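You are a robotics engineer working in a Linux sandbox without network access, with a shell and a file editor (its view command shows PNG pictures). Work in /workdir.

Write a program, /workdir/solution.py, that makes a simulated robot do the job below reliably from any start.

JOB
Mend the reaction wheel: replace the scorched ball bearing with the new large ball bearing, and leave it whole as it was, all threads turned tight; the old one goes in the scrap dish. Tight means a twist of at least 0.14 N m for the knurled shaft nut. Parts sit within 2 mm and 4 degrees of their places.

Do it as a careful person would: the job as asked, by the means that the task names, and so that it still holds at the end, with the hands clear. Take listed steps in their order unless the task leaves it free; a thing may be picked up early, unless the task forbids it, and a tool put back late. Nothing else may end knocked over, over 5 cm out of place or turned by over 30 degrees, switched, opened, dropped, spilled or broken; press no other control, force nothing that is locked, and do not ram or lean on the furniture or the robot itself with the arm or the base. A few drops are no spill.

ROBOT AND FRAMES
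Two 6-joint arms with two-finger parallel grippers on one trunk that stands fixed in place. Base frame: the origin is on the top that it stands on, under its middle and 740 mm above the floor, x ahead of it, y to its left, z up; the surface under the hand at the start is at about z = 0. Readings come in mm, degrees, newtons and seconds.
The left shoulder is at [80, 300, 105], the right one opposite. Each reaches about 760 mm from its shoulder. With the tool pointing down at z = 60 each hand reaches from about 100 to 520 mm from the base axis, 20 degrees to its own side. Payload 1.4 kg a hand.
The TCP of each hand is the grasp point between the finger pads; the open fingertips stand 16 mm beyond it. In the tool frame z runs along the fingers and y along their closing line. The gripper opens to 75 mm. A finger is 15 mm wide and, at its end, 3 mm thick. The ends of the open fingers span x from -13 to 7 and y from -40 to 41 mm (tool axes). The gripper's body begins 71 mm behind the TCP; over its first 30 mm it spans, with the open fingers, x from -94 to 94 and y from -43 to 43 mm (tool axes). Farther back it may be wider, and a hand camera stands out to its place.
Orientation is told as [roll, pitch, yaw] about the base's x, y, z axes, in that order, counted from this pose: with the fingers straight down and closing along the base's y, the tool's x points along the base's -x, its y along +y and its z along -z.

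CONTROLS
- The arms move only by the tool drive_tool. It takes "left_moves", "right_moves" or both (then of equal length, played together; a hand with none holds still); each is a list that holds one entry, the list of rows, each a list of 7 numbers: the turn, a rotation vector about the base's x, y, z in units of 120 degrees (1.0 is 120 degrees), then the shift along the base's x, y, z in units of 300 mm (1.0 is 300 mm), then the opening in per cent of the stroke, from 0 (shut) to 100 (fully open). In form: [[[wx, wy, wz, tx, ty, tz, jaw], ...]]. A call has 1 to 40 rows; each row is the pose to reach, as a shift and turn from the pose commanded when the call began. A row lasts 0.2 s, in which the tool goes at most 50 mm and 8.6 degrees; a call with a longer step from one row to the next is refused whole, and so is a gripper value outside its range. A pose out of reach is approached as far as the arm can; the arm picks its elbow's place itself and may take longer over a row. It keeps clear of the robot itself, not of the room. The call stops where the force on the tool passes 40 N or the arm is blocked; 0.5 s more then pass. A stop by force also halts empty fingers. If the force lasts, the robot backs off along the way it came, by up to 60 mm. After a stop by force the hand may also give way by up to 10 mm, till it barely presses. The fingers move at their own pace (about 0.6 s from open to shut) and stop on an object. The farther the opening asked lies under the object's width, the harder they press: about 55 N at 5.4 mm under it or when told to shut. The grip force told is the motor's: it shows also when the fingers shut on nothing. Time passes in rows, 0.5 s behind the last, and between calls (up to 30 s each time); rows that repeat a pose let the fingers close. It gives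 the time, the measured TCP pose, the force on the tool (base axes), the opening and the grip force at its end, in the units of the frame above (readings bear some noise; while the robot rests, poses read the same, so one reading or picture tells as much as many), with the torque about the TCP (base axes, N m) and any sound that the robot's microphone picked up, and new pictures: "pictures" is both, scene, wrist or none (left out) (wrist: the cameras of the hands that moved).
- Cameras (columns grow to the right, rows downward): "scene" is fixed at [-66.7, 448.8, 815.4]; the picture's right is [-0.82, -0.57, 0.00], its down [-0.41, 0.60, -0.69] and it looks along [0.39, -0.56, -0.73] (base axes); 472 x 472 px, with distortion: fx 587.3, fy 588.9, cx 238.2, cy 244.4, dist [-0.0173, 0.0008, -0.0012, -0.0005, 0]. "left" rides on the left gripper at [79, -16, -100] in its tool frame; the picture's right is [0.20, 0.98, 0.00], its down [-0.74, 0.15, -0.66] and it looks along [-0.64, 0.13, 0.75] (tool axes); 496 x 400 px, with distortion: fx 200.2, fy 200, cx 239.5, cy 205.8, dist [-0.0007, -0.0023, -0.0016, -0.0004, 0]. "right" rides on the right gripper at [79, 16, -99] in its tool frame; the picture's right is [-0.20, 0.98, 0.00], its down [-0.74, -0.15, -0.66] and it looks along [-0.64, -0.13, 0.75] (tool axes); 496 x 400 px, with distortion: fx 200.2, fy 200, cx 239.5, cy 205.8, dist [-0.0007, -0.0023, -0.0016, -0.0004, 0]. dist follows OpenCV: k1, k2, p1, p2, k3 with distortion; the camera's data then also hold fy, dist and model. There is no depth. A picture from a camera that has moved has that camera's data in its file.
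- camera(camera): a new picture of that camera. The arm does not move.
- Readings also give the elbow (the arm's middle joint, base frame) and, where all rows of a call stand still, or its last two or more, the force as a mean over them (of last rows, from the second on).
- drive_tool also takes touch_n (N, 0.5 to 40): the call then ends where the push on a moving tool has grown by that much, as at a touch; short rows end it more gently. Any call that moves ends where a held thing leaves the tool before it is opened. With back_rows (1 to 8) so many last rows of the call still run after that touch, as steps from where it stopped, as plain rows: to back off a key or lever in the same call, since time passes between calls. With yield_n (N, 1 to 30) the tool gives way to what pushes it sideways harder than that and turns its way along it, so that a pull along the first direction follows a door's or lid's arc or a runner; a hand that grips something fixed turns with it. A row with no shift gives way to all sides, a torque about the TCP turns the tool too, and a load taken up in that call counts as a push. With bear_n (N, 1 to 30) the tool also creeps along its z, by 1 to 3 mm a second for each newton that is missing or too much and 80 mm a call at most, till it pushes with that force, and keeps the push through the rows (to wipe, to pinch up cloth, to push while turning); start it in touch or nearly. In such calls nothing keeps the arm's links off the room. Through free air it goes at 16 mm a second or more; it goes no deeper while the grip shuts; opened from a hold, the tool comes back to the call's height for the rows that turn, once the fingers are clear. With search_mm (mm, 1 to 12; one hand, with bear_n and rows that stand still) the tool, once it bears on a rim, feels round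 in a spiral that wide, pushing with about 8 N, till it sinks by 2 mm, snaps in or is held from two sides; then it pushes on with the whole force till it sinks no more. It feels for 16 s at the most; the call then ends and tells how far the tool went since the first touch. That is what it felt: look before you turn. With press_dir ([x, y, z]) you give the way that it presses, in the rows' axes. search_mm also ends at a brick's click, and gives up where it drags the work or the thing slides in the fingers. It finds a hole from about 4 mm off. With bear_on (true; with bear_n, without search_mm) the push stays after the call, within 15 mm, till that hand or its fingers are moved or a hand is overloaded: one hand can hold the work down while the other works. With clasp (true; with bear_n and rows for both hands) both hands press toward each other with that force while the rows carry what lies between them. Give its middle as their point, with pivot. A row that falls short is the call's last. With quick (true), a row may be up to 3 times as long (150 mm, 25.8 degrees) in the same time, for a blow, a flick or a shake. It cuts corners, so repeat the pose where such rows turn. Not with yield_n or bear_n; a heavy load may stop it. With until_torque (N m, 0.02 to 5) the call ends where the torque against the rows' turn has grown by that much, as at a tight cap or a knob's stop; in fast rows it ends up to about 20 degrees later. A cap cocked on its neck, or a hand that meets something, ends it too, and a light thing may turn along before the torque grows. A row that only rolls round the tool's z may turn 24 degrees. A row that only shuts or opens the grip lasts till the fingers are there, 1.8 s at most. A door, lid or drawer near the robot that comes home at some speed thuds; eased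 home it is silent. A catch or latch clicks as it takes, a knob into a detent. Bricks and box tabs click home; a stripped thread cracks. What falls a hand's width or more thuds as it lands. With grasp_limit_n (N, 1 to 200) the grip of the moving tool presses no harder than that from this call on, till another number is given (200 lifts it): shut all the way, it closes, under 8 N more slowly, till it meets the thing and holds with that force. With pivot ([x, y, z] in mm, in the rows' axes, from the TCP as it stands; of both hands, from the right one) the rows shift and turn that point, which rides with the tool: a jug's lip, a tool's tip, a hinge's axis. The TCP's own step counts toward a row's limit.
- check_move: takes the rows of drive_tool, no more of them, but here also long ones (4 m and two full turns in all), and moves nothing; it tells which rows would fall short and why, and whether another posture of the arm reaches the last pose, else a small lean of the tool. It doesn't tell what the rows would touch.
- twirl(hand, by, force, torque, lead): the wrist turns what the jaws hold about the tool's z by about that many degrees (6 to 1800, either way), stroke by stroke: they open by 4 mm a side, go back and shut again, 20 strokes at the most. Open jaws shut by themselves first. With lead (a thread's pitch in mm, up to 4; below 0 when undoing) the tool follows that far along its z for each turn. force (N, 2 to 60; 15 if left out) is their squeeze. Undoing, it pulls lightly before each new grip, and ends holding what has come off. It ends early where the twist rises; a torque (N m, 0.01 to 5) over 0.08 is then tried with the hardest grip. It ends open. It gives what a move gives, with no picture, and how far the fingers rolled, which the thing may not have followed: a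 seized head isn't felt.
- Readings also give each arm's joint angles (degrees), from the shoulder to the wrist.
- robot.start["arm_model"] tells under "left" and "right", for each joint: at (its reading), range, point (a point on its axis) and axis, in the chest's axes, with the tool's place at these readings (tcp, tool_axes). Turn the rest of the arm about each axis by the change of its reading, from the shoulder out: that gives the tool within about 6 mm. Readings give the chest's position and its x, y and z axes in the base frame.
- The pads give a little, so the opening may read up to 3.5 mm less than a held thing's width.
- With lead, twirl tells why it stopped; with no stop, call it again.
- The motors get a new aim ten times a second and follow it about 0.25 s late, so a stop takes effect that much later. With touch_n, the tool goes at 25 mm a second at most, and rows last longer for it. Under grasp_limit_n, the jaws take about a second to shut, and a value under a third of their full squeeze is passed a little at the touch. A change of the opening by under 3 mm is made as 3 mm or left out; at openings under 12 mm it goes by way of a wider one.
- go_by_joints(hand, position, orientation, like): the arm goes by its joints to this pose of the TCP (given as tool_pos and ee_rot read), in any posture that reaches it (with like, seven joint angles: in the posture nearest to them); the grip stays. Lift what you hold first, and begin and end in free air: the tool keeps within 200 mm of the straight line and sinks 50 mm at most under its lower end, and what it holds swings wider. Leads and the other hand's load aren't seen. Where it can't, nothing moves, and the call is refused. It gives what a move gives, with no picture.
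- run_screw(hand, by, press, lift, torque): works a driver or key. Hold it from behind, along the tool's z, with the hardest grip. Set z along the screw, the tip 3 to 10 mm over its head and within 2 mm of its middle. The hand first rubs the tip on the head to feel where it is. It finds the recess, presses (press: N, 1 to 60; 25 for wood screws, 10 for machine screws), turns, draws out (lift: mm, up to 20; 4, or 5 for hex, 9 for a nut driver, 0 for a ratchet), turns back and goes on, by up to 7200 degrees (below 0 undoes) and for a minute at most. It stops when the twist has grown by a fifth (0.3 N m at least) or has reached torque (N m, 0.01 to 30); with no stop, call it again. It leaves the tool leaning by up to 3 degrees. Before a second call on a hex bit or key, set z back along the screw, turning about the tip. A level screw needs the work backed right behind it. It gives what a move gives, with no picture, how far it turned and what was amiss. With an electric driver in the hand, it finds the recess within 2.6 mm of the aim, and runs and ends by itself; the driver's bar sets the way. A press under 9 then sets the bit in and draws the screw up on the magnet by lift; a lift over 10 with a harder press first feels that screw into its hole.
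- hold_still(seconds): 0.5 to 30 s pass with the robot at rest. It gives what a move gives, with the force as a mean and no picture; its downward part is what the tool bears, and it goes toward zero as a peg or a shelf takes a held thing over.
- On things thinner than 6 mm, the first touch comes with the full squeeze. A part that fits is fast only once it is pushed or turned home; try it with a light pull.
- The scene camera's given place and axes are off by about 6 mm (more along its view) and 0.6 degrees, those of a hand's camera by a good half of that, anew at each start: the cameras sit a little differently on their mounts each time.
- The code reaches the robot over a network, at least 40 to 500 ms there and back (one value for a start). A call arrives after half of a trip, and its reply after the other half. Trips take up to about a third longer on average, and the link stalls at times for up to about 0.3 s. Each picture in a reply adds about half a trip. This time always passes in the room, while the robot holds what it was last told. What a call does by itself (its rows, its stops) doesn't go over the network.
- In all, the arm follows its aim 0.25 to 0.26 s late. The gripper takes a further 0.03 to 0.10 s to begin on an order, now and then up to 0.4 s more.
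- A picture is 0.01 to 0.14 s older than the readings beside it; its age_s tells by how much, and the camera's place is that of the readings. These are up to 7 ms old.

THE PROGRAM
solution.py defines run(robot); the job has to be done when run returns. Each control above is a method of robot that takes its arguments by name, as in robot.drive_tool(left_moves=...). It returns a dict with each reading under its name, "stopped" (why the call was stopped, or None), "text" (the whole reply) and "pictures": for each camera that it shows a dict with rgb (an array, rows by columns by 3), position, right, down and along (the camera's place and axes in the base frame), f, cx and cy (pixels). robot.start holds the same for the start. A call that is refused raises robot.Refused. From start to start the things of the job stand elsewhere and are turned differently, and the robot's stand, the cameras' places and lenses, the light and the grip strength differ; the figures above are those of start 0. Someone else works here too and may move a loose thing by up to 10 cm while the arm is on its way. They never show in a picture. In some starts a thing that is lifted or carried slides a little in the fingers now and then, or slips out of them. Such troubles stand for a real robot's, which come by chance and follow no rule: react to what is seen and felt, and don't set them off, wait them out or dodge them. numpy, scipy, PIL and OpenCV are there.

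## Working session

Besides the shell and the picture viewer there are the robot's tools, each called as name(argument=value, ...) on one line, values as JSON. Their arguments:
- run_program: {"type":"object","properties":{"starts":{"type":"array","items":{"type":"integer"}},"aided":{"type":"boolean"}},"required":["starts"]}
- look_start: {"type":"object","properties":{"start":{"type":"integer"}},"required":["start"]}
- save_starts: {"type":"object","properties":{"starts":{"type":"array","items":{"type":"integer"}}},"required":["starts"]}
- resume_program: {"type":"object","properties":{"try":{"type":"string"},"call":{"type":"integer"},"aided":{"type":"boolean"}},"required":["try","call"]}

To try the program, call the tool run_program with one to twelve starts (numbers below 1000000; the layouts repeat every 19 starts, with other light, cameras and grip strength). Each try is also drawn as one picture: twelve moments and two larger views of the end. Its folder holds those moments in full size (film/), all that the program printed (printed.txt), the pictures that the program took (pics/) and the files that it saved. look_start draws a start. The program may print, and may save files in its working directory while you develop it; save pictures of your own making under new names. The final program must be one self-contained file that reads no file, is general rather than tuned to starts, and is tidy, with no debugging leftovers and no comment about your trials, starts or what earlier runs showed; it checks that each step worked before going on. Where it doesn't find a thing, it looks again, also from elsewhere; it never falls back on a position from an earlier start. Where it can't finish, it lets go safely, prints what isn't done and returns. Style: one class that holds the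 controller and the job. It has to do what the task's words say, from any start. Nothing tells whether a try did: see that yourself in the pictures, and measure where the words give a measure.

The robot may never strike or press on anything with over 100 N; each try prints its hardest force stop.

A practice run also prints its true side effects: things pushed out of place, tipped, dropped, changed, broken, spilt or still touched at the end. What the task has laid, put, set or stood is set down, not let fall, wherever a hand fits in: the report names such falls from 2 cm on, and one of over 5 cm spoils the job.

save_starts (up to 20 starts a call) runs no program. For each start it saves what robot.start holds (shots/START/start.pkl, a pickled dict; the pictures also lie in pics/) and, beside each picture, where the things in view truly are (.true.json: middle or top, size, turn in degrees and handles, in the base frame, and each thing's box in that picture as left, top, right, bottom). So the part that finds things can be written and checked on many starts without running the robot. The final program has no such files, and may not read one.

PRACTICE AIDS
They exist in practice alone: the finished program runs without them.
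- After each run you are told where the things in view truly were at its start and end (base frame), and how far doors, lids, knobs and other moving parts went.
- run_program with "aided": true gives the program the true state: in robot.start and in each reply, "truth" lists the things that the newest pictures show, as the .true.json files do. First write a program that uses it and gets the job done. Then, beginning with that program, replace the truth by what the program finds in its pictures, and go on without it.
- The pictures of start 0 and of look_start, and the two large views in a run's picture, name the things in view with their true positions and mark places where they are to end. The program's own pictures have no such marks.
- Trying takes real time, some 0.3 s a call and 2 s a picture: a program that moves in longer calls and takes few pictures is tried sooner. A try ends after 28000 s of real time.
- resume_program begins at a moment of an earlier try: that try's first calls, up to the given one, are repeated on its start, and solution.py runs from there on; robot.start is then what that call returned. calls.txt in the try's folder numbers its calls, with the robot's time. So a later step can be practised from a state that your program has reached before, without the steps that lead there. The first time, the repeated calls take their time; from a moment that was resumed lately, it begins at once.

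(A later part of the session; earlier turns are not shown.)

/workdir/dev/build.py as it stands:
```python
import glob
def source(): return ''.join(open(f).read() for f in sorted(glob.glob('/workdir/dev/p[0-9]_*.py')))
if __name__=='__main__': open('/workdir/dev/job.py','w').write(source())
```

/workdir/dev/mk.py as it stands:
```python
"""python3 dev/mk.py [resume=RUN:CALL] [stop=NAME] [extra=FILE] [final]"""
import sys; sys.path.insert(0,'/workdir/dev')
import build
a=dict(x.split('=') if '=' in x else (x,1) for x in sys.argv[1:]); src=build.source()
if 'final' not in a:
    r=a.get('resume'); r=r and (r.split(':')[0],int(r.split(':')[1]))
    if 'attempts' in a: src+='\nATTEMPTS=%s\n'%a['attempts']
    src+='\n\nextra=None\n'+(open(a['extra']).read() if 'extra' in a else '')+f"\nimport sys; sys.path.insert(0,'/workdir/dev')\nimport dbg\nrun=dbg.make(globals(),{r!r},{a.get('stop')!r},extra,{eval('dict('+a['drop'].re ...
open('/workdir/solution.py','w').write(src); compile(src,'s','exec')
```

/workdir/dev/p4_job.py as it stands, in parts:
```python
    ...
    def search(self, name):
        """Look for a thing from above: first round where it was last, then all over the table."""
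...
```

run_program(starts=[430,431,432,433,434,435,436,437,438,439,440,441], aided=true)

```text
start 430: the program ran to its end; ended at 595 s after 278 calls; force stops 0; side effects: none; picture: runs/066_start430/film.png
truly, at the start (base frame, mm): large ball bearing middle [78.0, -52.0, 5.0], turned -161.0 degrees; wheel cover middle [220.0, 130.0, 61.0], turned -90.0 degrees; scrap dish inside top [270.0, -160.0, 4.0], turned -90.0 degrees; scrap dish middle [270.0, -160.0, 11.0], turned -90.0 degrees; leaflet middle [489.0, 147.0, 133.0], turned -82.0 degrees
truly, at the end (base frame, mm): wheel cover middle [220.0, 130.0, 61.0], turned -83.0 degrees; scorched ball bearing middle [272.0, -160.0, 9.0], turned -109.0 degrees; scrap dish inside top [270.0, -160.0, 4.0], turned -90.0 degrees; scrap dish middle [270.0, -160.0, 11.0], turned -90.0 degrees; metal wrist band middle [147.0, -670.0, 30.0], turned -90.0 degrees; wrist band tester test button middle [297.0, -785.0, 83.0], slid to -0.0 (shut 0.0, open 5.0); leaflet middle [489.0, 147.0, 133.0], turned -82.0 degrees; metal wrist band middle [147.0, -812.0, 30.0], turned -60.0 degrees
truly, parts that move: wrist band tester test button slides from 0 (shut) to 5 (open) mm: -0 at the start, -0 to -0 on the way, -0 at the end
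## drop flywheel at [31 231 108] call 76
Trying again, as the flywheel slipped out of the fingers.
## inspect flywheel 82-100 at [28 232] est [-15 189 21] tilt 1 true [-13 188 15] tilt 0
## hold new bearing yaw 0 lean -5
## drop new bearing at [-0 -2 95] call 126
Trying again, as the new bearing slipped out of the fingers.
## inspect new bearing 131-140 at [-0 -2] est [-14 -24 25] tilt 2 true [-14 -24 26] tilt 2
## hold flywheel yaw -45 lean 20
## drop flywheel at [4 -5 85] call 173
Trying again, as the flywheel slipped out of the fingers.
The wheel is mended.
   TRUTH large bal [0 0] z26 tilt0 | wheel cov [0 0] z18 tilt0 | scrap dis [50 -290] z0 tilt0 | flywheel [0 0] z27 tilt0 | small bal [0 0] z55 tilt0 | knurled s [0 0] z65 tilt0 | scorched  [52 -290] z4 tilt0

start 431: the program ran to its end; ended at 561 s after 296 calls; force stops 0; side effects: none; picture: runs/066_start431/film.png
truly, at the start (base frame, mm): large ball bearing middle [89.0, -87.0, 5.0], turned -97.0 degrees; wheel cover middle [270.0, 80.0, 61.0], turned -90.0 degrees; scrap dish inside top [320.0, -210.0, 4.0], turned -90.0 degrees; scrap dish middle [320.0, -210.0, 11.0], turned -90.0 degrees; leaflet middle [476.0, 170.0, 133.0], turned -92.0 degrees
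truly, at the end (base frame, mm): large ball bearing middle [270.0, 80.0, 31.0], turned -39.0 degrees; flywheel middle [266.0, 212.0, 26.0], turned 71.0 degrees; small ball bearing middle [266.0, 202.0, 12.0], turned 72.0 degrees; knurled shaft nut middle [246.0, -46.0, 7.0], turned -177.0 degrees; wheel cover middle [329.0, 401.0, 43.0], turned -73.0 degrees; scorched ball bearing middle [319.0, -203.0, 9.0], turned -107.0 degrees; scrap dish inside top [320.0, -210.0, 4.0], turned -90.0 degrees; leaflet middle [476.0, 170.0, 133.0], turned -92.0 degrees; metal wrist band middle [197.0, -720.0, 30.0], turned -90.0 degrees; scrap dish middle [320.0, -210.0, 11.0], turned -90.0 degrees; wrist band tester test button middle [347.0, -835.0, 83.0], slid to -0.0 (shut 0.0, open 5.0); metal wrist band middle [197.0, -862.0, 30.0], turned -60.0 degrees
truly, parts that move: wrist band tester test button slides from 0 (shut) to 5 (open) mm: -0 at the start, -0 to -0 on the way, -0 at the end
## inspect new bearing 6-15 at [0 1] est - true [-181 -167 5] tilt 0
## inspect new bearing 21-30 at [-183 -171] est [-184 -169 7] tilt 1 true [-181 -167 5] tilt 0
## drop flywheel at [4 60 111] call 102
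Trying again, as the flywheel slipped out of the fingers.
## inspect flywheel 108-126 at [3 61] est [-1 143 43] tilt 35 true [-2 133 27] tilt 144
## drop new bearing at [0 -0 82] call 152
Trying again, as the new bearing slipped out of the fingers.
## hold flywheel yaw -71 lean 10
Trying again, as the flywheel could not be gripped.
## inspect flywheel 181-190 at [-2 134] est [-1 143 43] tilt 35 true [-2 133 27] tilt 144
## hold flywheel yaw -71 lean 10
Trying again, as the flywheel could not be gripped.
## inspect flywheel 199-208 at [-2 135] est [-3 142 43] tilt 35 true [-4 132 26] tilt 145
## hold flywheel yaw -72 lean 10
Trying again, as the flywheel could not be gripped.
## inspect flywheel 220-229 at [-4 134] est [-3 142 43] tilt 35 true [-4 132 26] tilt 145
## hold flywheel yaw -72 lean 10
Trying again, as the flywheel could not be gripped.
## inspect flywheel 239-248 at [-3 134] est [-3 142 43] tilt 35 true [-4 132 26] tilt 145
## hold flywheel yaw -72 lean 10
Trying again, as the flywheel could not be gripped.
## inspect flywheel 259-268 at [-3 134] est [-2 142 43] tilt 35 true [-4 132 26] tilt 145
## hold flywheel yaw -71 lean 10
Trying again, as the flywheel could not be gripped.
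## inspect flywheel 278-287 at [-3 134] est [-3 142 43] tilt 35 true [-4 132 26] tilt 145
## hold flywheel yaw -72 lean 10
Stopped, as the flywheel could not be gripped. Not done: fit the flywheel, fit the small bearing, tighten the nut, fit the cover, see that the old bearing is still in the dish.
   TRUTH large bal [0 0] z26 tilt1 | wheel cov [59 321] z0 tilt0 | scrap dis [50 -290] z0 tilt0 | flywheel [-4 132] z-18 tilt145 | small bal [-4 122] z-2 tilt145 | knurled s [-24 -126] z0 tilt0 | scorched  [49 -283] z4 tilt0

start 432: the program ran to its end; ended at 885 s after 478 calls; force stops 0; side effects: none; picture: runs/066_start432/film.png
truly, at the start (base frame, mm): large ball bearing middle [86.0, 70.0, 5.0], turned 171.0 degrees; wheel cover middle [220.0, 130.0, 61.0], turned -90.0 degrees; scrap dish inside top [257.0, -41.0, 4.0], turned -104.0 degrees; leaflet middle [438.0, 131.0, 133.0], turned -93.0 degrees; scrap dish middle [257.0, -41.0, 11.0], turned -104.0 degrees
truly, at the end (base frame, mm): wheel cover middle [220.0, 130.0, 61.0], turned -92.0 degrees; scorched ball bearing middle [261.0, -44.0, 9.0], turned -103.0 degrees; scrap dish inside top [257.0, -41.0, 4.0], turned -104.0 degrees; scrap dish middle [257.0, -41.0, 11.0], turned -104.0 degrees; leaflet middle [438.0, 131.0, 133.0], turned -93.0 degrees; metal wrist band middle [147.0, -670.0, 30.0], turned -90.0 degrees; metal wrist band middle [147.0, -812.0, 30.0], turned -60.0 degrees
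truly, parts that move: wrist band tester test button slides from 0 (shut) to 5 (open) mm: -0 at the start, -0 to -0 on the way, -0 at the end
Trying again, as the nut slipped out of the fingers.
## inspect nut 66-86 at [26 134] est [-21 165 7] tilt 180 true [-21 166 7] tilt 180
## drop old bearing at [39 -170 56] call 116
Trying again, as the old bearing slipped out of the fingers.
## inspect old bearing 122-131 at [40 -169] est [41 -176 11] tilt 1 true [41 -174 9] tilt 0
## drop new bearing at [-124 -59 94] call 142
Trying again, as the new bearing slipped out of the fingers.
## inspect new bearing 148-157 at [-123 -60] est [-135 -64 4] tilt 1 true [-135 -62 5] tilt 0
## hold nut yaw -15 lean -25
## inspect nut 212-223 at [-24 166] est [-21 166 7] tilt 180 true [-21 166 7] tilt 180
## hold nut yaw -15 lean -25
## detour 237 2 left [216 295 46] ['[216 295 72]', '[335 503 150]', '[205 503 71]', '[205 503 41]']
## inspect nut 243-252 at [-20 384] est [-5 393 9] tilt 179 true [-3 390 7] tilt 180
## hold nut yaw 60 lean -35
## inspect nut 270-279 at [-92 -128] est [-91 -128 16] tilt 91 true [-91 -126 14] tilt 90
## hold nut yaw 2 lean -15
## inspect nut 298-307 at [-102 -114] est [-100 -116 9] tilt 2 true [-101 -114 7] tilt 0
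## drop nut at [2 -2 70] call 320
Trying again, as the nut slipped out of the fingers.
## inspect nut 326-344 at [1 -2] est [106 -107 14] tilt 91 true [105 -108 14] tilt 90
## hold nut yaw 59 lean 30
## inspect nut 360-369 at [-91 -118] est [-88 -126 16] tilt 92 true [-88 -123 14] tilt 90
## hold nut yaw -1 lean -15
## inspect nut 391-400 at [-103 -115] est [-104 -110 9] tilt 1 true [-105 -108 7] tilt 0
The wheel is mended.
   TRUTH large bal [0 0] z26 tilt0 | wheel cov [0 0] z18 tilt0 | scrap dis [37 -171] z0 tilt0 | flywheel [0 0] z27 tilt0 | small bal [0 0] z54 tilt0 | knurled s [0 0] z65 tilt0 | scorched  [41 -174] z4 tilt0

start 433: the program ran to its end; ended at 899 s after 590 calls; force stops 0; side effects: none; picture: runs/066_start433/film.png
truly, at the start (base frame, mm): large ball bearing middle [326.0, -56.0, 5.0], turned -127.0 degrees; wheel cover middle [270.0, 80.0, 61.0], turned -90.0 degrees; scrap dish inside top [173.0, -166.0, 4.0], turned 121.0 degrees; leaflet middle [562.0, 165.0, 133.0], turned -87.0 degrees; scrap dish middle [173.0, -166.0, 11.0], turned 121.0 degrees
truly, at the end (base frame, mm): wheel cover middle [270.0, 80.0, 61.0], turned -90.0 degrees; scorched ball bearing middle [177.0, -174.0, 9.0], turned -129.0 degrees; scrap dish inside top [173.0, -166.0, 4.0], turned 121.0 degrees; scrap dish middle [173.0, -166.0, 11.0], turned 121.0 degrees; metal wrist band middle [197.0, -720.0, 30.0], turned -90.0 degrees; wrist band tester test button middle [347.0, -835.0, 83.0], slid to -0.0 (shut 0.0, open 5.0); metal wrist band middle [197.0, -862.0, 30.0], turned -60.0 degrees
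truly, parts that move: wrist band tester test button slides from 0 (shut) to 5 (open) mm: -0 at the start, -0 to -0 on the way, -0 at the end; soldering station power switch turns from 0 (shut) to 38 (open) degrees: -0 at the start, -0 to -0 on the way, -0 at the end
## drop nut at [0 -1 88] call 62
Trying again, as the nut slipped out of the fingers.
Trying again, as the nut slipped out of the fingers.
## drop nut at [-9 -30 86] call 88
Trying again, as the nut slipped out of the fingers.
## inspect nut 94-112 at [-9 -30] est [99 -38 7] tilt 179 true [99 -37 7] tilt 180
## drop old bearing at [-98 -253 47] call 142
Trying again, as the old bearing slipped out of the fingers.
## inspect old bearing 148-157 at [-99 -253] est [-98 -258 15] tilt 3 true [-93 -254 9] tilt 0
## hold nut yaw 60 lean 25
## inspect nut 271-280 at [-114 -114] est [-110 -116 8] tilt 179 true [-108 -116 7] tilt 180
## hold nut yaw 60 lean -25
Trying again, as a move was cut short: left hand out of reach, approached as far as the arm can.
## inspect nut 350-350 at [32 316] est - true [26 309 14] tilt 90
The other hand could not help, as the nut was not found.
## inspect nut 467-476 at [29 316] est [25 310 12] tilt 92 true [26 309 14] tilt 90
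## hold nut yaw -7 lean -25
Trying again, as the nut slipped out of the fingers.
## inspect nut 500-509 at [-99 -103] est [-87 -83 11] tilt 16 true [-86 -82 9] tilt 16
## hold nut yaw 65 lean 15
The wheel is mended.
   TRUTH large bal [0 0] z26 tilt0 | wheel cov [0 0] z18 tilt0 | scrap dis [-97 -246] z0 tilt0 | flywheel [0 0] z27 tilt0 | small bal [0 0] z54 tilt0 | knurled s [0 0] z65 tilt0 | scorched  [-93 -254] z4 tilt0

start 434: the program ran to its end; ended at 483 s after 260 calls; force stops 1, the hardest at 43 N; side effects: none; picture: runs/066_start434/film.png
truly, at the start (base frame, mm): large ball bearing middle [128.0, 80.0, 5.0], turned 132.0 degrees; wheel cover middle [270.0, 80.0, 61.0], turned -90.0 degrees; scrap dish inside top [291.0, -94.0, 4.0], turned 104.0 degrees; scrap dish middle [291.0, -94.0, 11.0], turned 104.0 degrees; leaflet middle [519.0, -31.0, 133.0], turned -99.0 degrees
truly, at the end (base frame, mm): wheel cover middle [270.0, 80.0, 61.0], turned -81.0 degrees; scorched ball bearing middle [296.0, -98.0, 9.0], turned -103.0 degrees; scrap dish inside top [290.0, -94.0, 4.0], turned 104.0 degrees; scrap dish middle [290.0, -94.0, 11.0], turned 104.0 degrees; leaflet middle [519.0, -31.0, 133.0], turned -99.0 degrees; metal wrist band middle [197.0, -720.0, 30.0], turned -90.0 degrees; wrist band tester test button middle [347.0, -835.0, 83.0], slid to -0.0 (shut 0.0, open 5.0); metal wrist band middle [197.0, -862.0, 30.0], turned -60.0 degrees
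truly, parts that move: wrist band tester test button slides from 0 (shut) to 5 (open) mm: -0 at the start, -0 to -0 on the way, -0 at the end
## drop cover at [-0 1 81] call 16
Trying again, as the cover slipped out of the fingers.
## drop cover at [39 172 20] call 29
Trying again, as the cover slipped out of the fingers.
## inspect cover 35-44 at [36 173] est [73 150 43] tilt 1 true [76 149 43] tilt 0
## drop flywheel at [-0 -1 74] call 156
Trying again, as the flywheel slipped out of the fingers.
The wheel is mended.
   TRUTH large bal [0 0] z26 tilt0 | wheel cov [0 0] z18 tilt0 | scrap dis [20 -174] z0 tilt0 | flywheel [0 0] z27 tilt0 | small bal [0 0] z54 tilt0 | knurled s [0 0] z65 tilt0 | scorched  [26 -178] z4 tilt0

start 435: the program ran to its end; ended at 493 s after 252 calls; force stops 0; side effects: none; picture: runs/066_start435/film.png
truly, at the start (base frame, mm): large ball bearing middle [129.0, 48.0, 5.0], turned 164.0 degrees; wheel cover middle [270.0, 80.0, 61.0], turned -90.0 degrees; scrap dish inside top [298.0, -102.0, 4.0], turned 81.0 degrees; scrap dish middle [298.0, -102.0, 11.0], turned 81.0 degrees; leaflet middle [550.0, 29.0, 133.0], turned -103.0 degrees
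truly, at the end (base frame, mm): wheel cover middle [270.0, 80.0, 61.0], turned -91.0 degrees; scorched ball bearing middle [296.0, -101.0, 9.0], turned -104.0 degrees; scrap dish inside top [298.0, -102.0, 4.0], turned 81.0 degrees; scrap dish middle [298.0, -102.0, 11.0], turned 81.0 degrees; leaflet middle [550.0, 29.0, 133.0], turned -103.0 degrees; metal wrist band middle [197.0, -720.0, 30.0], turned -90.0 degrees; wrist band tester test button middle [347.0, -835.0, 83.0], slid to -0.0 (shut 0.0, open 5.0); metal wrist band middle [197.0, -862.0, 30.0], turned -60.0 degrees
truly, parts that move: wrist band tester test button slides from 0 (shut) to 5 (open) mm: -0 at the start, -0 to -0 on the way, -0 at the end
## drop nut at [-84 -108 97] call 156
Trying again, as the nut slipped out of the fingers.
## inspect nut 163-172 at [-83 -108] est [-91 -118 9] tilt 1 true [-133 -125 7] tilt 0
The wheel is mended.
   TRUTH large bal [0 0] z26 tilt0 | wheel cov [0 0] z18 tilt0 | scrap dis [28 -182] z0 tilt0 | flywheel [0 0] z27 tilt0 | small bal [0 0] z54 tilt0 | knurled s [0 0] z65 tilt0 | scorched  [26 -181] z4 tilt0

start 436: the program ran to its end; ended at 697 s after 421 calls; force stops 0; side effects: none; picture: runs/066_start436/film.png
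truly, at the start (base frame, mm): large ball bearing middle [126.0, 196.0, 5.0], turned -130.0 degrees; wheel cover middle [270.0, 180.0, 61.0], turned -90.0 degrees; scrap dish inside top [276.0, -7.0, 4.0], turned 2.0 degrees; leaflet middle [512.0, 130.0, 133.0], turned -78.0 degrees; scrap dish middle [276.0, -7.0, 11.0], turned 2.0 degrees
truly, at the end (base frame, mm): wheel cover middle [270.0, 180.0, 61.0], turned -103.0 degrees; scorched ball bearing middle [277.0, -10.0, 9.0], turned -116.0 degrees; scrap dish inside top [275.0, -7.0, 4.0], turned 2.0 degrees; scrap dish middle [275.0, -7.0, 11.0], turned 2.0 degrees; metal wrist band middle [197.0, -620.0, 30.0], turned -90.0 degrees; leaflet middle [512.0, 130.0, 133.0], turned -78.0 degrees; wrist band tester test button middle [347.0, -735.0, 83.0], slid to -0.0 (shut 0.0, open 5.0); metal wrist band middle [197.0, -762.0, 30.0], turned -60.0 degrees
truly, parts that move: wrist band tester test button slides from 0 (shut) to 5 (open) mm: -0 at the start, -0 to -0 on the way, -0 at the end
## inspect new bearing 6-15 at [-0 0] est - true [-144 16 5] tilt 0
## inspect new bearing 24-38 at [-145 13] est [-144 13 6] tilt 1 true [-144 16 5] tilt 0
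## drop new bearing at [-147 18 84] call 142
Trying again, as the new bearing slipped out of the fingers.
## inspect new bearing 148-157 at [-148 14] est [-147 13 5] tilt 1 true [-145 17 5] tilt 0
## hold new bearing yaw 60 lean -10
## drop nut at [-58 -57 94] call 251
Trying again, as the nut slipped out of the fingers.
## inspect nut 258-267 at [-57 -58] est - true [-177 -144 7] tilt 0
## inspect nut 270-279 at [-170 -147] est [-177 -148 9] tilt 1 true [-177 -144 7] tilt 0
## drop cover at [-1 1 47] call 353
Trying again, as the cover slipped out of the fingers.
Trying again, as the cover could not be gripped.
Trying again, as the cover could not be gripped.
Trying again, as the cover could not be gripped.
## inspect cover 382-391 at [-0 2] est [-12 3 63] tilt 11 true [-12 3 63] tilt 10
## hold cover yaw 7 lean 10
The wheel is mended.
   TRUTH large bal [0 0] z26 tilt0 | wheel cov [0 0] z18 tilt0 | scrap dis [5 -187] z0 tilt0 | flywheel [0 0] z27 tilt0 | small bal [0 0] z54 tilt0 | knurled s [0 0] z65 tilt0 | scorched  [7 -190] z4 tilt0

start 437: the program ran to its end; ended at 580 s after 310 calls; force stops 0; side effects: none; picture: runs/066_start437/film.png
truly, at the start (base frame, mm): large ball bearing middle [182.0, -40.0, 5.0], turned 69.0 degrees; wheel cover middle [270.0, 80.0, 61.0], turned -90.0 degrees; scrap dish inside top [320.0, -210.0, 4.0], turned -90.0 degrees; scrap dish middle [320.0, -210.0, 11.0], turned -90.0 degrees; leaflet middle [584.0, -38.0, 133.0], turned -91.0 degrees
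truly, at the end (base frame, mm): 
truly, parts that move: wrist band tester test button slides from 0 (shut) to 5 (open) mm: -0 at the start, -0 to -0 on the way, -0 at the end
## drop cover at [52 176 18] call 19
Trying again, as the cover slipped out of the fingers.
## inspect cover 25-43 at [50 178] est [87 136 43] tilt 0 true [87 135 43] tilt 0
## drop old bearing at [-0 -6 95] call 133
Trying again, as the old bearing slipped out of the fingers.
## drop old bearing at [32 -143 99] call 146
Trying again, as the old bearing slipped out of the fingers.
Trying again, as the old bearing could not be gripped.
## inspect old bearing 159-168 at [33 -143] est [33 -128 6] tilt 1 true [34 -126 5] tilt 180
The wheel is mended.
   TRUTH large bal [0 0] z26 tilt0 | wheel cov [52 177] z19 tilt0 | scrap dis [50 -290] z0 tilt0 | flywheel [0 0] z27 tilt0 | small bal [0 0] z54 tilt0 | knurled s [0 0] z65 tilt0 | scorched  [55 -293] z5 tilt154

start 438: the program ran to its end; ended at 570 s after 254 calls; force stops 0; side effects: none; picture: runs/066_start438/film.png
truly, at the start (base frame, mm): large ball bearing middle [108.0, -43.0, 5.0], turned 98.0 degrees; wheel cover middle [170.0, 80.0, 61.0], turned -90.0 degrees; scrap dish inside top [220.0, -210.0, 4.0], turned -90.0 degrees; scrap dish middle [220.0, -210.0, 11.0], turned -90.0 degrees; leaflet middle [474.0, -15.0, 133.0], turned -78.0 degrees
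truly, at the end (base frame, mm): wheel cover middle [170.0, 80.0, 61.0], turned -91.0 degrees; scorched ball bearing middle [221.0, -214.0, 9.0], turned -97.0 degrees; scrap dish inside top [220.0, -210.0, 4.0], turned -90.0 degrees; scrap dish middle [220.0, -210.0, 11.0], turned -90.0 degrees; leaflet middle [474.0, -15.0, 133.0], turned -78.0 degrees; metal wrist band middle [97.0, -720.0, 30.0], turned -90.0 degrees
truly, parts that move: wrist band tester test button slides from 0 (shut) to 5 (open) mm: -0 at the start, -0 to -0 on the way, -0 at the end
## drop nut at [1 0 83] call 150
Trying again, as the nut slipped out of the fingers.
## inspect nut 156-174 at [1 1] est [75 -117 8] tilt 1 true [76 -115 7] tilt 0
The wheel is mended.
   TRUTH large bal [0 0] z26 tilt0 | wheel cov [0 0] z18 tilt0 | scrap dis [50 -290] z0 tilt0 | flywheel [0 0] z27 tilt0 | small bal [0 0] z54 tilt0 | knurled s [0 0] z65 tilt0 | scorched  [51 -294] z4 tilt0

start 439: the program ran to its end; ended at 606 s after 298 calls; force stops 0; side effects: none; picture: runs/066_start439/film.png
truly, at the start (base frame, mm): large ball bearing middle [137.0, -141.0, 5.0], turned -111.0 degrees; wheel cover middle [220.0, 30.0, 61.0], turned -90.0 degrees; scrap dish inside top [270.0, -260.0, 4.0], turned -90.0 degrees; scrap dish middle [270.0, -260.0, 11.0], turned -90.0 degrees; leaflet middle [510.0, -56.0, 133.0], turned -74.0 degrees
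truly, at the end (base frame, mm): wheel cover middle [220.0, 30.0, 61.0], turned -91.0 degrees; scorched ball bearing middle [269.0, -259.0, 9.0], turned -88.0 degrees; scrap dish inside top [271.0, -265.0, 4.0], turned -90.0 degrees; scrap dish middle [271.0, -265.0, 11.0], turned -90.0 degrees; leaflet middle [510.0, -56.0, 133.0], turned -74.0 degrees; metal wrist band middle [147.0, -770.0, 30.0], turned -90.0 degrees
truly, parts that move: wrist band tester test button slides from 0 (shut) to 5 (open) mm: -0 at the start, -0 to -0 on the way, -0 at the end
## drop nut at [1 0 87] call 66
Trying again, as the nut slipped out of the fingers.
Trying again, as the old bearing slipped out of the fingers.
## drop old bearing at [36 -253 86] call 127
Trying again, as the old bearing slipped out of the fingers.
## inspect old bearing 133-142 at [37 -252] est [43 -217 8] tilt 1 true [46 -216 5] tilt 0
## hold old bearing yaw -15 lean 20
## drop old bearing at [47 -298 37] call 152
Trying again, as the old bearing slipped out of the fingers.
## inspect old bearing 158-167 at [47 -298] est [47 -290 14] tilt 3 true [49 -289 9] tilt 0
The wheel is mended.
   TRUTH large bal [0 0] z26 tilt0 | wheel cov [0 0] z18 tilt0 | scrap dis [51 -295] z0 tilt0 | flywheel [0 0] z27 tilt0 | small bal [0 0] z54 tilt0 | knurled s [0 0] z65 tilt0 | scorched  [49 -289] z4 tilt0

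start 440: the program ran to its end; ended at 593 s after 348 calls; force stops 0; side effects: none; picture: runs/066_start440/film.png
truly, at the start (base frame, mm): large ball bearing middle [280.0, -59.0, 5.0], turned 163.0 degrees; wheel cover middle [270.0, 80.0, 61.0], turned -90.0 degrees; scrap dish inside top [320.0, -210.0, 4.0], turned -90.0 degrees; scrap dish middle [320.0, -210.0, 11.0], turned -90.0 degrees; leaflet middle [489.0, -29.0, 133.0], turned -88.0 degrees
truly, at the end (base frame, mm): flywheel middle [194.0, 389.0, 23.0], turned 107.0 degrees; small ball bearing middle [194.0, 389.0, 5.0], turned 108.0 degrees; knurled shaft nut middle [189.0, -39.0, 7.0], turned 178.0 degrees; wheel cover middle [359.0, 251.0, 43.0], turned -62.0 degrees; scorched ball bearing middle [320.0, -210.0, 9.0], turned -52.0 degrees; scrap dish inside top [320.0, -210.0, 4.0], turned -90.0 degrees; metal wrist band middle [197.0, -720.0, 30.0], turned -90.0 degrees; scrap dish middle [320.0, -210.0, 11.0], turned -90.0 degrees; wrist band tester test button middle [347.0, -835.0, 83.0], slid to -0.0 (shut 0.0, open 5.0); metal wrist band middle [197.0, -862.0, 30.0], turned -60.0 degrees
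truly, parts that move: wrist band tester test button slides from 0 (shut) to 5 (open) mm: -0 at the start, -0 to -0 on the way, -0 at the end
## drop flywheel at [5 254 110] call 79
Trying again, as the flywheel slipped out of the fingers.
## inspect flywheel 85-94 at [3 254] est - true [-89 310 26] tilt 145
## inspect flywheel 97-106 at [-99 307] est [-103 312 45] tilt 34 true [-89 310 26] tilt 145
## drop old bearing at [23 -147 99] call 118
Trying again, as the old bearing slipped out of the fingers.
## inspect old bearing 124-142 at [26 -148] est [49 -89 10] tilt 19 true [48 -89 10] tilt 20
## hold old bearing yaw -43 lean -5
Trying again, as the new bearing slipped out of the fingers.
## inspect new bearing 167-176 at [14 -135] est [14 -143 5] tilt 1 true [13 -142 5] tilt 0
## drop new bearing at [12 -146 90] call 188
Trying again, as the new bearing slipped out of the fingers.
## inspect new bearing 194-203 at [13 -145] est [12 -144 5] tilt 1 true [10 -142 5] tilt 0
## hold flywheel yaw -37 lean -15
Trying again, as the flywheel could not be gripped.
## inspect flywheel 237-246 at [-93 311] est [-103 311 45] tilt 34 true [-89 310 26] tilt 145
## hold flywheel yaw -36 lean -15
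Trying again, as the flywheel could not be gripped.
## inspect flywheel 256-265 at [-93 311] est [-102 310 45] tilt 34 true [-89 310 26] tilt 145
## hold flywheel yaw -34 lean -20
Trying again, as the flywheel could not be gripped.
## inspect flywheel 276-285 at [-93 310] est [-77 311 45] tilt 1 true [-74 309 23] tilt 180
Trying again, as the flywheel could not be gripped.
## inspect flywheel 294-303 at [-77 311] est [-76 311 45] tilt 1 true [-74 309 23] tilt 180
Trying again, as the flywheel could not be gripped.
## inspect flywheel 312-321 at [-77 311] est [-76 311 45] tilt 2 true [-74 309 23] tilt 180
Trying again, as the flywheel could not be gripped.
## inspect flywheel 331-340 at [-76 312] est [-77 311 45] tilt 1 true [-74 309 23] tilt 180
Stopped, as the flywheel could not be gripped. Not done: fit the flywheel, fit the small bearing, tighten the nut, fit the cover, see that the old bearing is still in the dish.
   TRUTH large bal [0 0] z26 tilt1 | wheel cov [89 171] z0 tilt0 | scrap dis [50 -290] z0 tilt0 | flywheel [-76 309] z8 tilt180 | small bal [-76 309] z0 tilt180 | knurled s [-81 -119] z0 tilt0 | scorched  [50 -290] z4 tilt0

start 441: the program ran to its end; ended at 583 s after 310 calls; force stops 0; side effects: none; picture: runs/066_start441/film.png
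truly, at the start (base frame, mm): large ball bearing middle [53.0, 124.0, 5.0], turned -17.0 degrees; wheel cover middle [270.0, 180.0, 61.0], turned -90.0 degrees; scrap dish inside top [320.0, -110.0, 4.0], turned -90.0 degrees; leaflet middle [539.0, 178.0, 133.0], turned -94.0 degrees; scrap dish middle [320.0, -110.0, 11.0], turned -90.0 degrees
truly, at the end (base frame, mm): wheel cover middle [270.0, 180.0, 61.0], turned -87.0 degrees; scorched ball bearing middle [319.0, -108.0, 9.0], turned -118.0 degrees; scrap dish inside top [319.0, -110.0, 4.0], turned -90.0 degrees; scrap dish middle [319.0, -110.0, 11.0], turned -90.0 degrees; metal wrist band middle [197.0, -620.0, 30.0], turned -90.0 degrees; wrist band tester test button middle [347.0, -735.0, 83.0], slid to -0.0 (shut 0.0, open 5.0); metal wrist band middle [197.0, -762.0, 30.0], turned -60.0 degrees; leaflet middle [539.0, 178.0, 133.0], turned -94.0 degrees
truly, parts that move: wrist band tester test button slides from 0 (shut) to 5 (open) mm: -0 at the start, -0 to -0 on the way, -0 at the end
## drop nut at [-2 -122 1] call 68
## drop new bearing at [-5 -4 96] call 112
Trying again, as the new bearing slipped out of the fingers.
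## inspect new bearing 117-126 at [-5 -4] est [-8 -33 25] tilt 23 true [-8 -33 26] tilt 23
## hold new bearing yaw -64 lean -25
## drop flywheel at [-2 2 69] call 162
Trying again, as the flywheel slipped out of the fingers.
Trying again, as the nut slipped out of the fingers.
## inspect nut 199-217 at [0 -119] est [30 -170 9] tilt 1 true [31 -167 7] tilt 0
The wheel is mended.
   TRUTH large bal [0 0] z26 tilt0 | wheel cov [0 0] z18 tilt0 | scrap dis [49 -290] z0 tilt0 | flywheel [0 0] z27 tilt0 | small bal [0 0] z54 tilt0 | knurled s [0 0] z65 tilt0 | scorched  [49 -288] z4 tilt0
```

```bash
cd /workdir/runs; python3 - <<'E'
import glob,re,numpy as np,collections
rows=[]; holds=collections.Counter(); secs=collections.Counter()
for f in sorted(glob.glob('0[1-6]*/log.txt')):
    L=[l for l in open(f).read().split('\n') if not l.startswith('     ')]
    for i,l in enumerate(L):
        m=re.match(r'Trying again, as the (.*) slipped',l)
        if not m: continue
        j=i-1; forced=False; gos=[]
        while j>0 and not re.match(r' \d+ jaw 0 ',L[j]):
            if L[j].startswith('## drop'): forced=True
            g=re.match(r' (\d+) t(\d+) go \[(.*?)\]',L[j])
            if g: gos.append((int(g[2]),g[3]))
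            j-=1
        if forced: continue
        t0=[int(x[1]) for x in (re.match(r' \d+ t(\d+) go',k) for k in L[j-3:j]) if x]
        t1=re.search(r't=(\d+)',L[i+1])
        tr=[k for k in L[i:i+60] if 'TRUTH' in k][:2]
        key={'nut':'knurled s','new bearing':'large bal','old bearing':'scorched ','cover':'wheel cov','flywheel':'flywheel','small bearing':'small bal'}[m[1]]
        where=[re.search(re.escape(key)+r'\s*(\[.*?\] z-?\d+ tilt\d+)',k) for k in tr]
        rows.append((m[1],f.split('/')[0],t0 and t1 and int(t1[1])-t0[-1],len(gos),gos[0][1] if gos else '',[w and w[1] for w in where][-1:]))
print(len(rows),len(glob.glob('0[1-6]*/log.txt')),collections.Counter(r[0] for r in rows))
for r in sorted(rows): print(*r)
E
```

```text
46 186 Counter({'nut': 18, 'cover': 11, 'new bearing': 7, 'old bearing': 6, 'flywheel': 4})
cover 019_start10 14 5 0.7 168.0 102.7 ['[20 158] z0 tilt0']
cover 019_start14 6 1 -2.0 1.6 119.0 ['[0 0] z19 tilt0']
cover 019_start18 6 2 -2.5 0.1 110.3 ['[0 0] z19 tilt0']
cover 019_start6 11 5 -1.0 1.3 173.7 ['[104 162] z0 tilt0']
cover 028_start9 5 1 -0.8 1.8 119.2 ['[0 0] z19 tilt0']
cover 031_start22 3 0  ['[34 169] z0 tilt0']
cover 034_start47 15 4 -1.2 2.5 174.0 ['[113 205] z0 tilt0']
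cover 050_start122 10 2 -2.2 1.4 173.7 ['[114 176] z0 tilt0']
cover 053_start135 5 1 -1.8 2.0 119.1 ['[0 0] z19 tilt0']
cover 058_start400 6 0  ['[111 157] z0 tilt0']
cover 064_start417 7 1 23.2 172.3 104.6 ['[55 172] z0 tilt0']
flywheel 019_start9 5 1 17.8 407.8 47.7 ['[15 412] z0 tilt0']
flywheel 027_start14 8 3 -1.7 0.6 64.3 ['[0 0] z26 tilt1']
flywheel 034_start52 6 1 -52.2 398.2 51.9 ['[-53 400] z0 tilt0']
flywheel 050_start120 6 3 -1.6 1.3 63.4 ['[0 0] z26 tilt1']
new bearing 019_start6 6 1 -153.9 -99.6 41.2 ['[-141 -88] z0 tilt180']
new bearing 050_start122 8 1 89.6 -144.4 37.0 ['[54 -147] z0 tilt180']
new bearing 050_start124 7 1 24.5 -24.5 55.7 ['[45 -46] z4 tilt142']
new bearing 050_start124 8 1 -76.3 -142.2 37.4 ['[-9 -34] z15 tilt15']
new bearing 061_start11 3 0  ['[-282 -113] z0 tilt0']
new bearing 064_start418 6 1 -88.1 -118.6 36.8 ['[-116 -127] z0 tilt180']
new bearing 066_start440 6 1 8.4 -139.1 37.4 ['[13 -142] z0 tilt0']
nut 019_start10 15 0  ['[0 0] z65 tilt0']
nut 019_start13 11 0  ['[0 0] z65 tilt0']
nut 019_start16 11 0  ['[0 0] z65 tilt0']
nut 019_start17 14 4 -1.1 -0.2 106.0 ['[-110 -115] z0 tilt180']
nut 021_start0 7 0  ['[0 0] z72 tilt0']
nut 024_start14 6 1 25.4 132.5 37.6 ['[28 126] z0 tilt0']
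nut 026_start2 6 0  ['[0 0] z72 tilt0']
nut 026_start2 7 0  ['[0 0] z72 tilt0']
nut 032_start29 7 1 -121.8 21.6 37.5 ['[-169 -34] z0 tilt0']
nut 034_start47 16 4 -0.5 1.1 106.4 ['[-142 -141] z0 tilt180']
nut 055_start152 4 0  ['[4 -125] z0 tilt0']
nut 064_start418 6 1 28.3 313.3 35.9 ['[15 329] z0 tilt180']
nut 064_start418 6 1 38.6 322.7 39.7 ['[48 324] z0 tilt180']
nut 065_start429 12 4 -0.9 0.2 106.2 ['[-32 -15] z38 tilt9']
nut 066_start432 14 4 -1.1 0.3 106.5 ['[68 126] z0 tilt180']
nut 066_start433 6 0  ['[0 0] z72 tilt0']
nut 066_start433 12 1 27.4 311.9 41.1 ['[-86 -82] z-2 tilt16']
nut 066_start441 6 1 -1.4 -120.1 36.6 ['[31 -167] z0 tilt0']
old bearing 028_start11 8 4 -1.6 0.7 51.8 ['[0 0] z37 tilt0']
old bearing 028_start9 8 4 -0.6 1.4 50.5 ['[0 0] z52 tilt0']
old bearing 034_start44 9 4 -0.8 1.0 53.7 ['[0 0] z46 tilt0']
old bearing 044_start56 8 4 -1.4 0.4 52.8 ['[0 0] z51 tilt0']
old bearing 044_start68 14 5 -1.6 -0.0 75.4 ['[1 0] z56 tilt9']
old bearing 066_start439 9 4 -0.2 -0.4 62.9 ['[0 0] z48 tilt0']
```

```bash
cd /workdir && python3 dev/mk.py final && awk 'length>100' solution.py | wc -l && wc -l solution.py && python3 -c "import ast;ast.parse(open('solution.py').read())" && diff <(cat dev/final_063.py) solution.py | head -400
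```

```text
0
1845 solution.py
1346c1346
<         """Bring the open fingers over a loose part; give the yaw and the grip that take it."""
---
>         """Bring the open fingers over a loose part; give yaw and grip, and whether it shows."""
1348,1349c1348,1349
<         for _ in range(4):
<             frame = self.locate(name)
---
>         for _ in range(5):
>             is_stale, frame = name in self.places, self.locate(name)
1358,1359c1358,1361
<                 return yaw, grip
<             if not self.note([view], name):
---
>                 return yaw, grip, False
>             shows = self.note([view], name)
>             if is_stale and (not shows or name == 'nut'
>                              and self.shows_collar(view, self.places[name]) != (frame[2, 2] < 0)):
1362c1364
<                 return yaw, grip
---
>                 return yaw, grip, shows
1366c1368
<         yaw, grip = self.hover(name)
---
>         yaw, grip, shows = self.hover(name)
1372c1374
<             elif angle(self.places[name][:3, 2], UP) < 9:
---
>             elif shows and self.places[name][2, 2] > 0:
1431,1436c1433,1441
<     def set_down(self):
<         """Stand the held part on a bare place: lower it till the table bears it, and let go."""
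<         name = self.held.name
<         part, spot = PARTS[name], self.parking_spot(name)
<         self.travel(spot + UP * 16, self.stance())
<         self.gauge(self.look())
---
>     def is_bare(self, view, spot):
>         """Whether the new bearing, which someone may have moved, leaves room for the held part."""
>         view.blind, least = self.behind_load(view), PARTS[self.held.name].radius + 22
>         return not any(cv2.minEnclosingCircle(points)[1] > 6
>                        and np.linalg.norm(points - spot[:2], axis=1).min() < least
>                        for points in self.blobs(view, PARTS['new bearing'].colour, 10))
> 
>     def lower(self, spot):
>         """Lower the held part till it is borne; tell whether that is at the table's height."""
1440,1442c1445,1447
<                     push=-part.weight - 1)
<             foot = carry(self.tool, stance[:3, 3])
<             if foot[2] > -depth - 1:
---
>                     push=-PARTS[self.held.name].weight - 1)
>             height = carry(self.tool, stance[:3, 3])[2]
>             if height > -depth - 1:
1444c1449,1464
<         self.places[name] = pose(foot * [1, 1, 0])
---
>         return height < 7.5
> 
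>     def set_down(self):
>         """Stand the held part on a bare place, and let go."""
>         name, part = self.held.name, PARTS[self.held.name]
>         for is_last in (False, False, True):
>             spot = self.parking_spot(name)
>             self.travel(spot + UP * 16, self.stance())
>             view = self.look()
>             self.gauge(view)
>             if (is_last or self.is_bare(view, spot)) and self.lower(spot) or is_last:
>                 break
>             apart = np.linalg.norm(self.grid - spot, axis=1) - part.radius - 50
>             self.room = np.clip(apart, 0, self.room)
>         stance = self.stance()
>         self.places[name] = pose(carry(self.tool, stance[:3, 3]) * [1, 1, 0])
1637c1657
<                 self.stack['nut'] = height
---
>                 self.stack['nut'] = max(height, 0)
1651c1671
<         for _ in range(18):
---
>         for count in range(18):
1656c1676
<             if height > PARTS['nut'].snug - 0.7:
---
>             if height > PARTS['nut'].snug - 0.7 or count > 12:
1704a1725
>             self.see_to('small bearing')  # a setback with the nut may have shifted it
1715,1718c1736
<                 self.release(16)
<                 self.park(name)
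<                 self.forget(name)
<                 raise RuntimeError('the nut does not take the thread')
---
>                 break
1726c1744
<                 if height is not None and height < 0.6:
---
>                 if height is not None and height < 0.8:
1730c1748,1753
<         raise RuntimeError('the nut does not get tight')
---
>         # It may be upside down, so it goes back on the table to be looked at anew.
>         self.held = None
>         self.set_jaw(44)
>         self.park(name)
>         self.forget(name)
>         raise RuntimeError('the nut does not take the thread')
1735a1759
>         name = self.held.name if self.held else name
```

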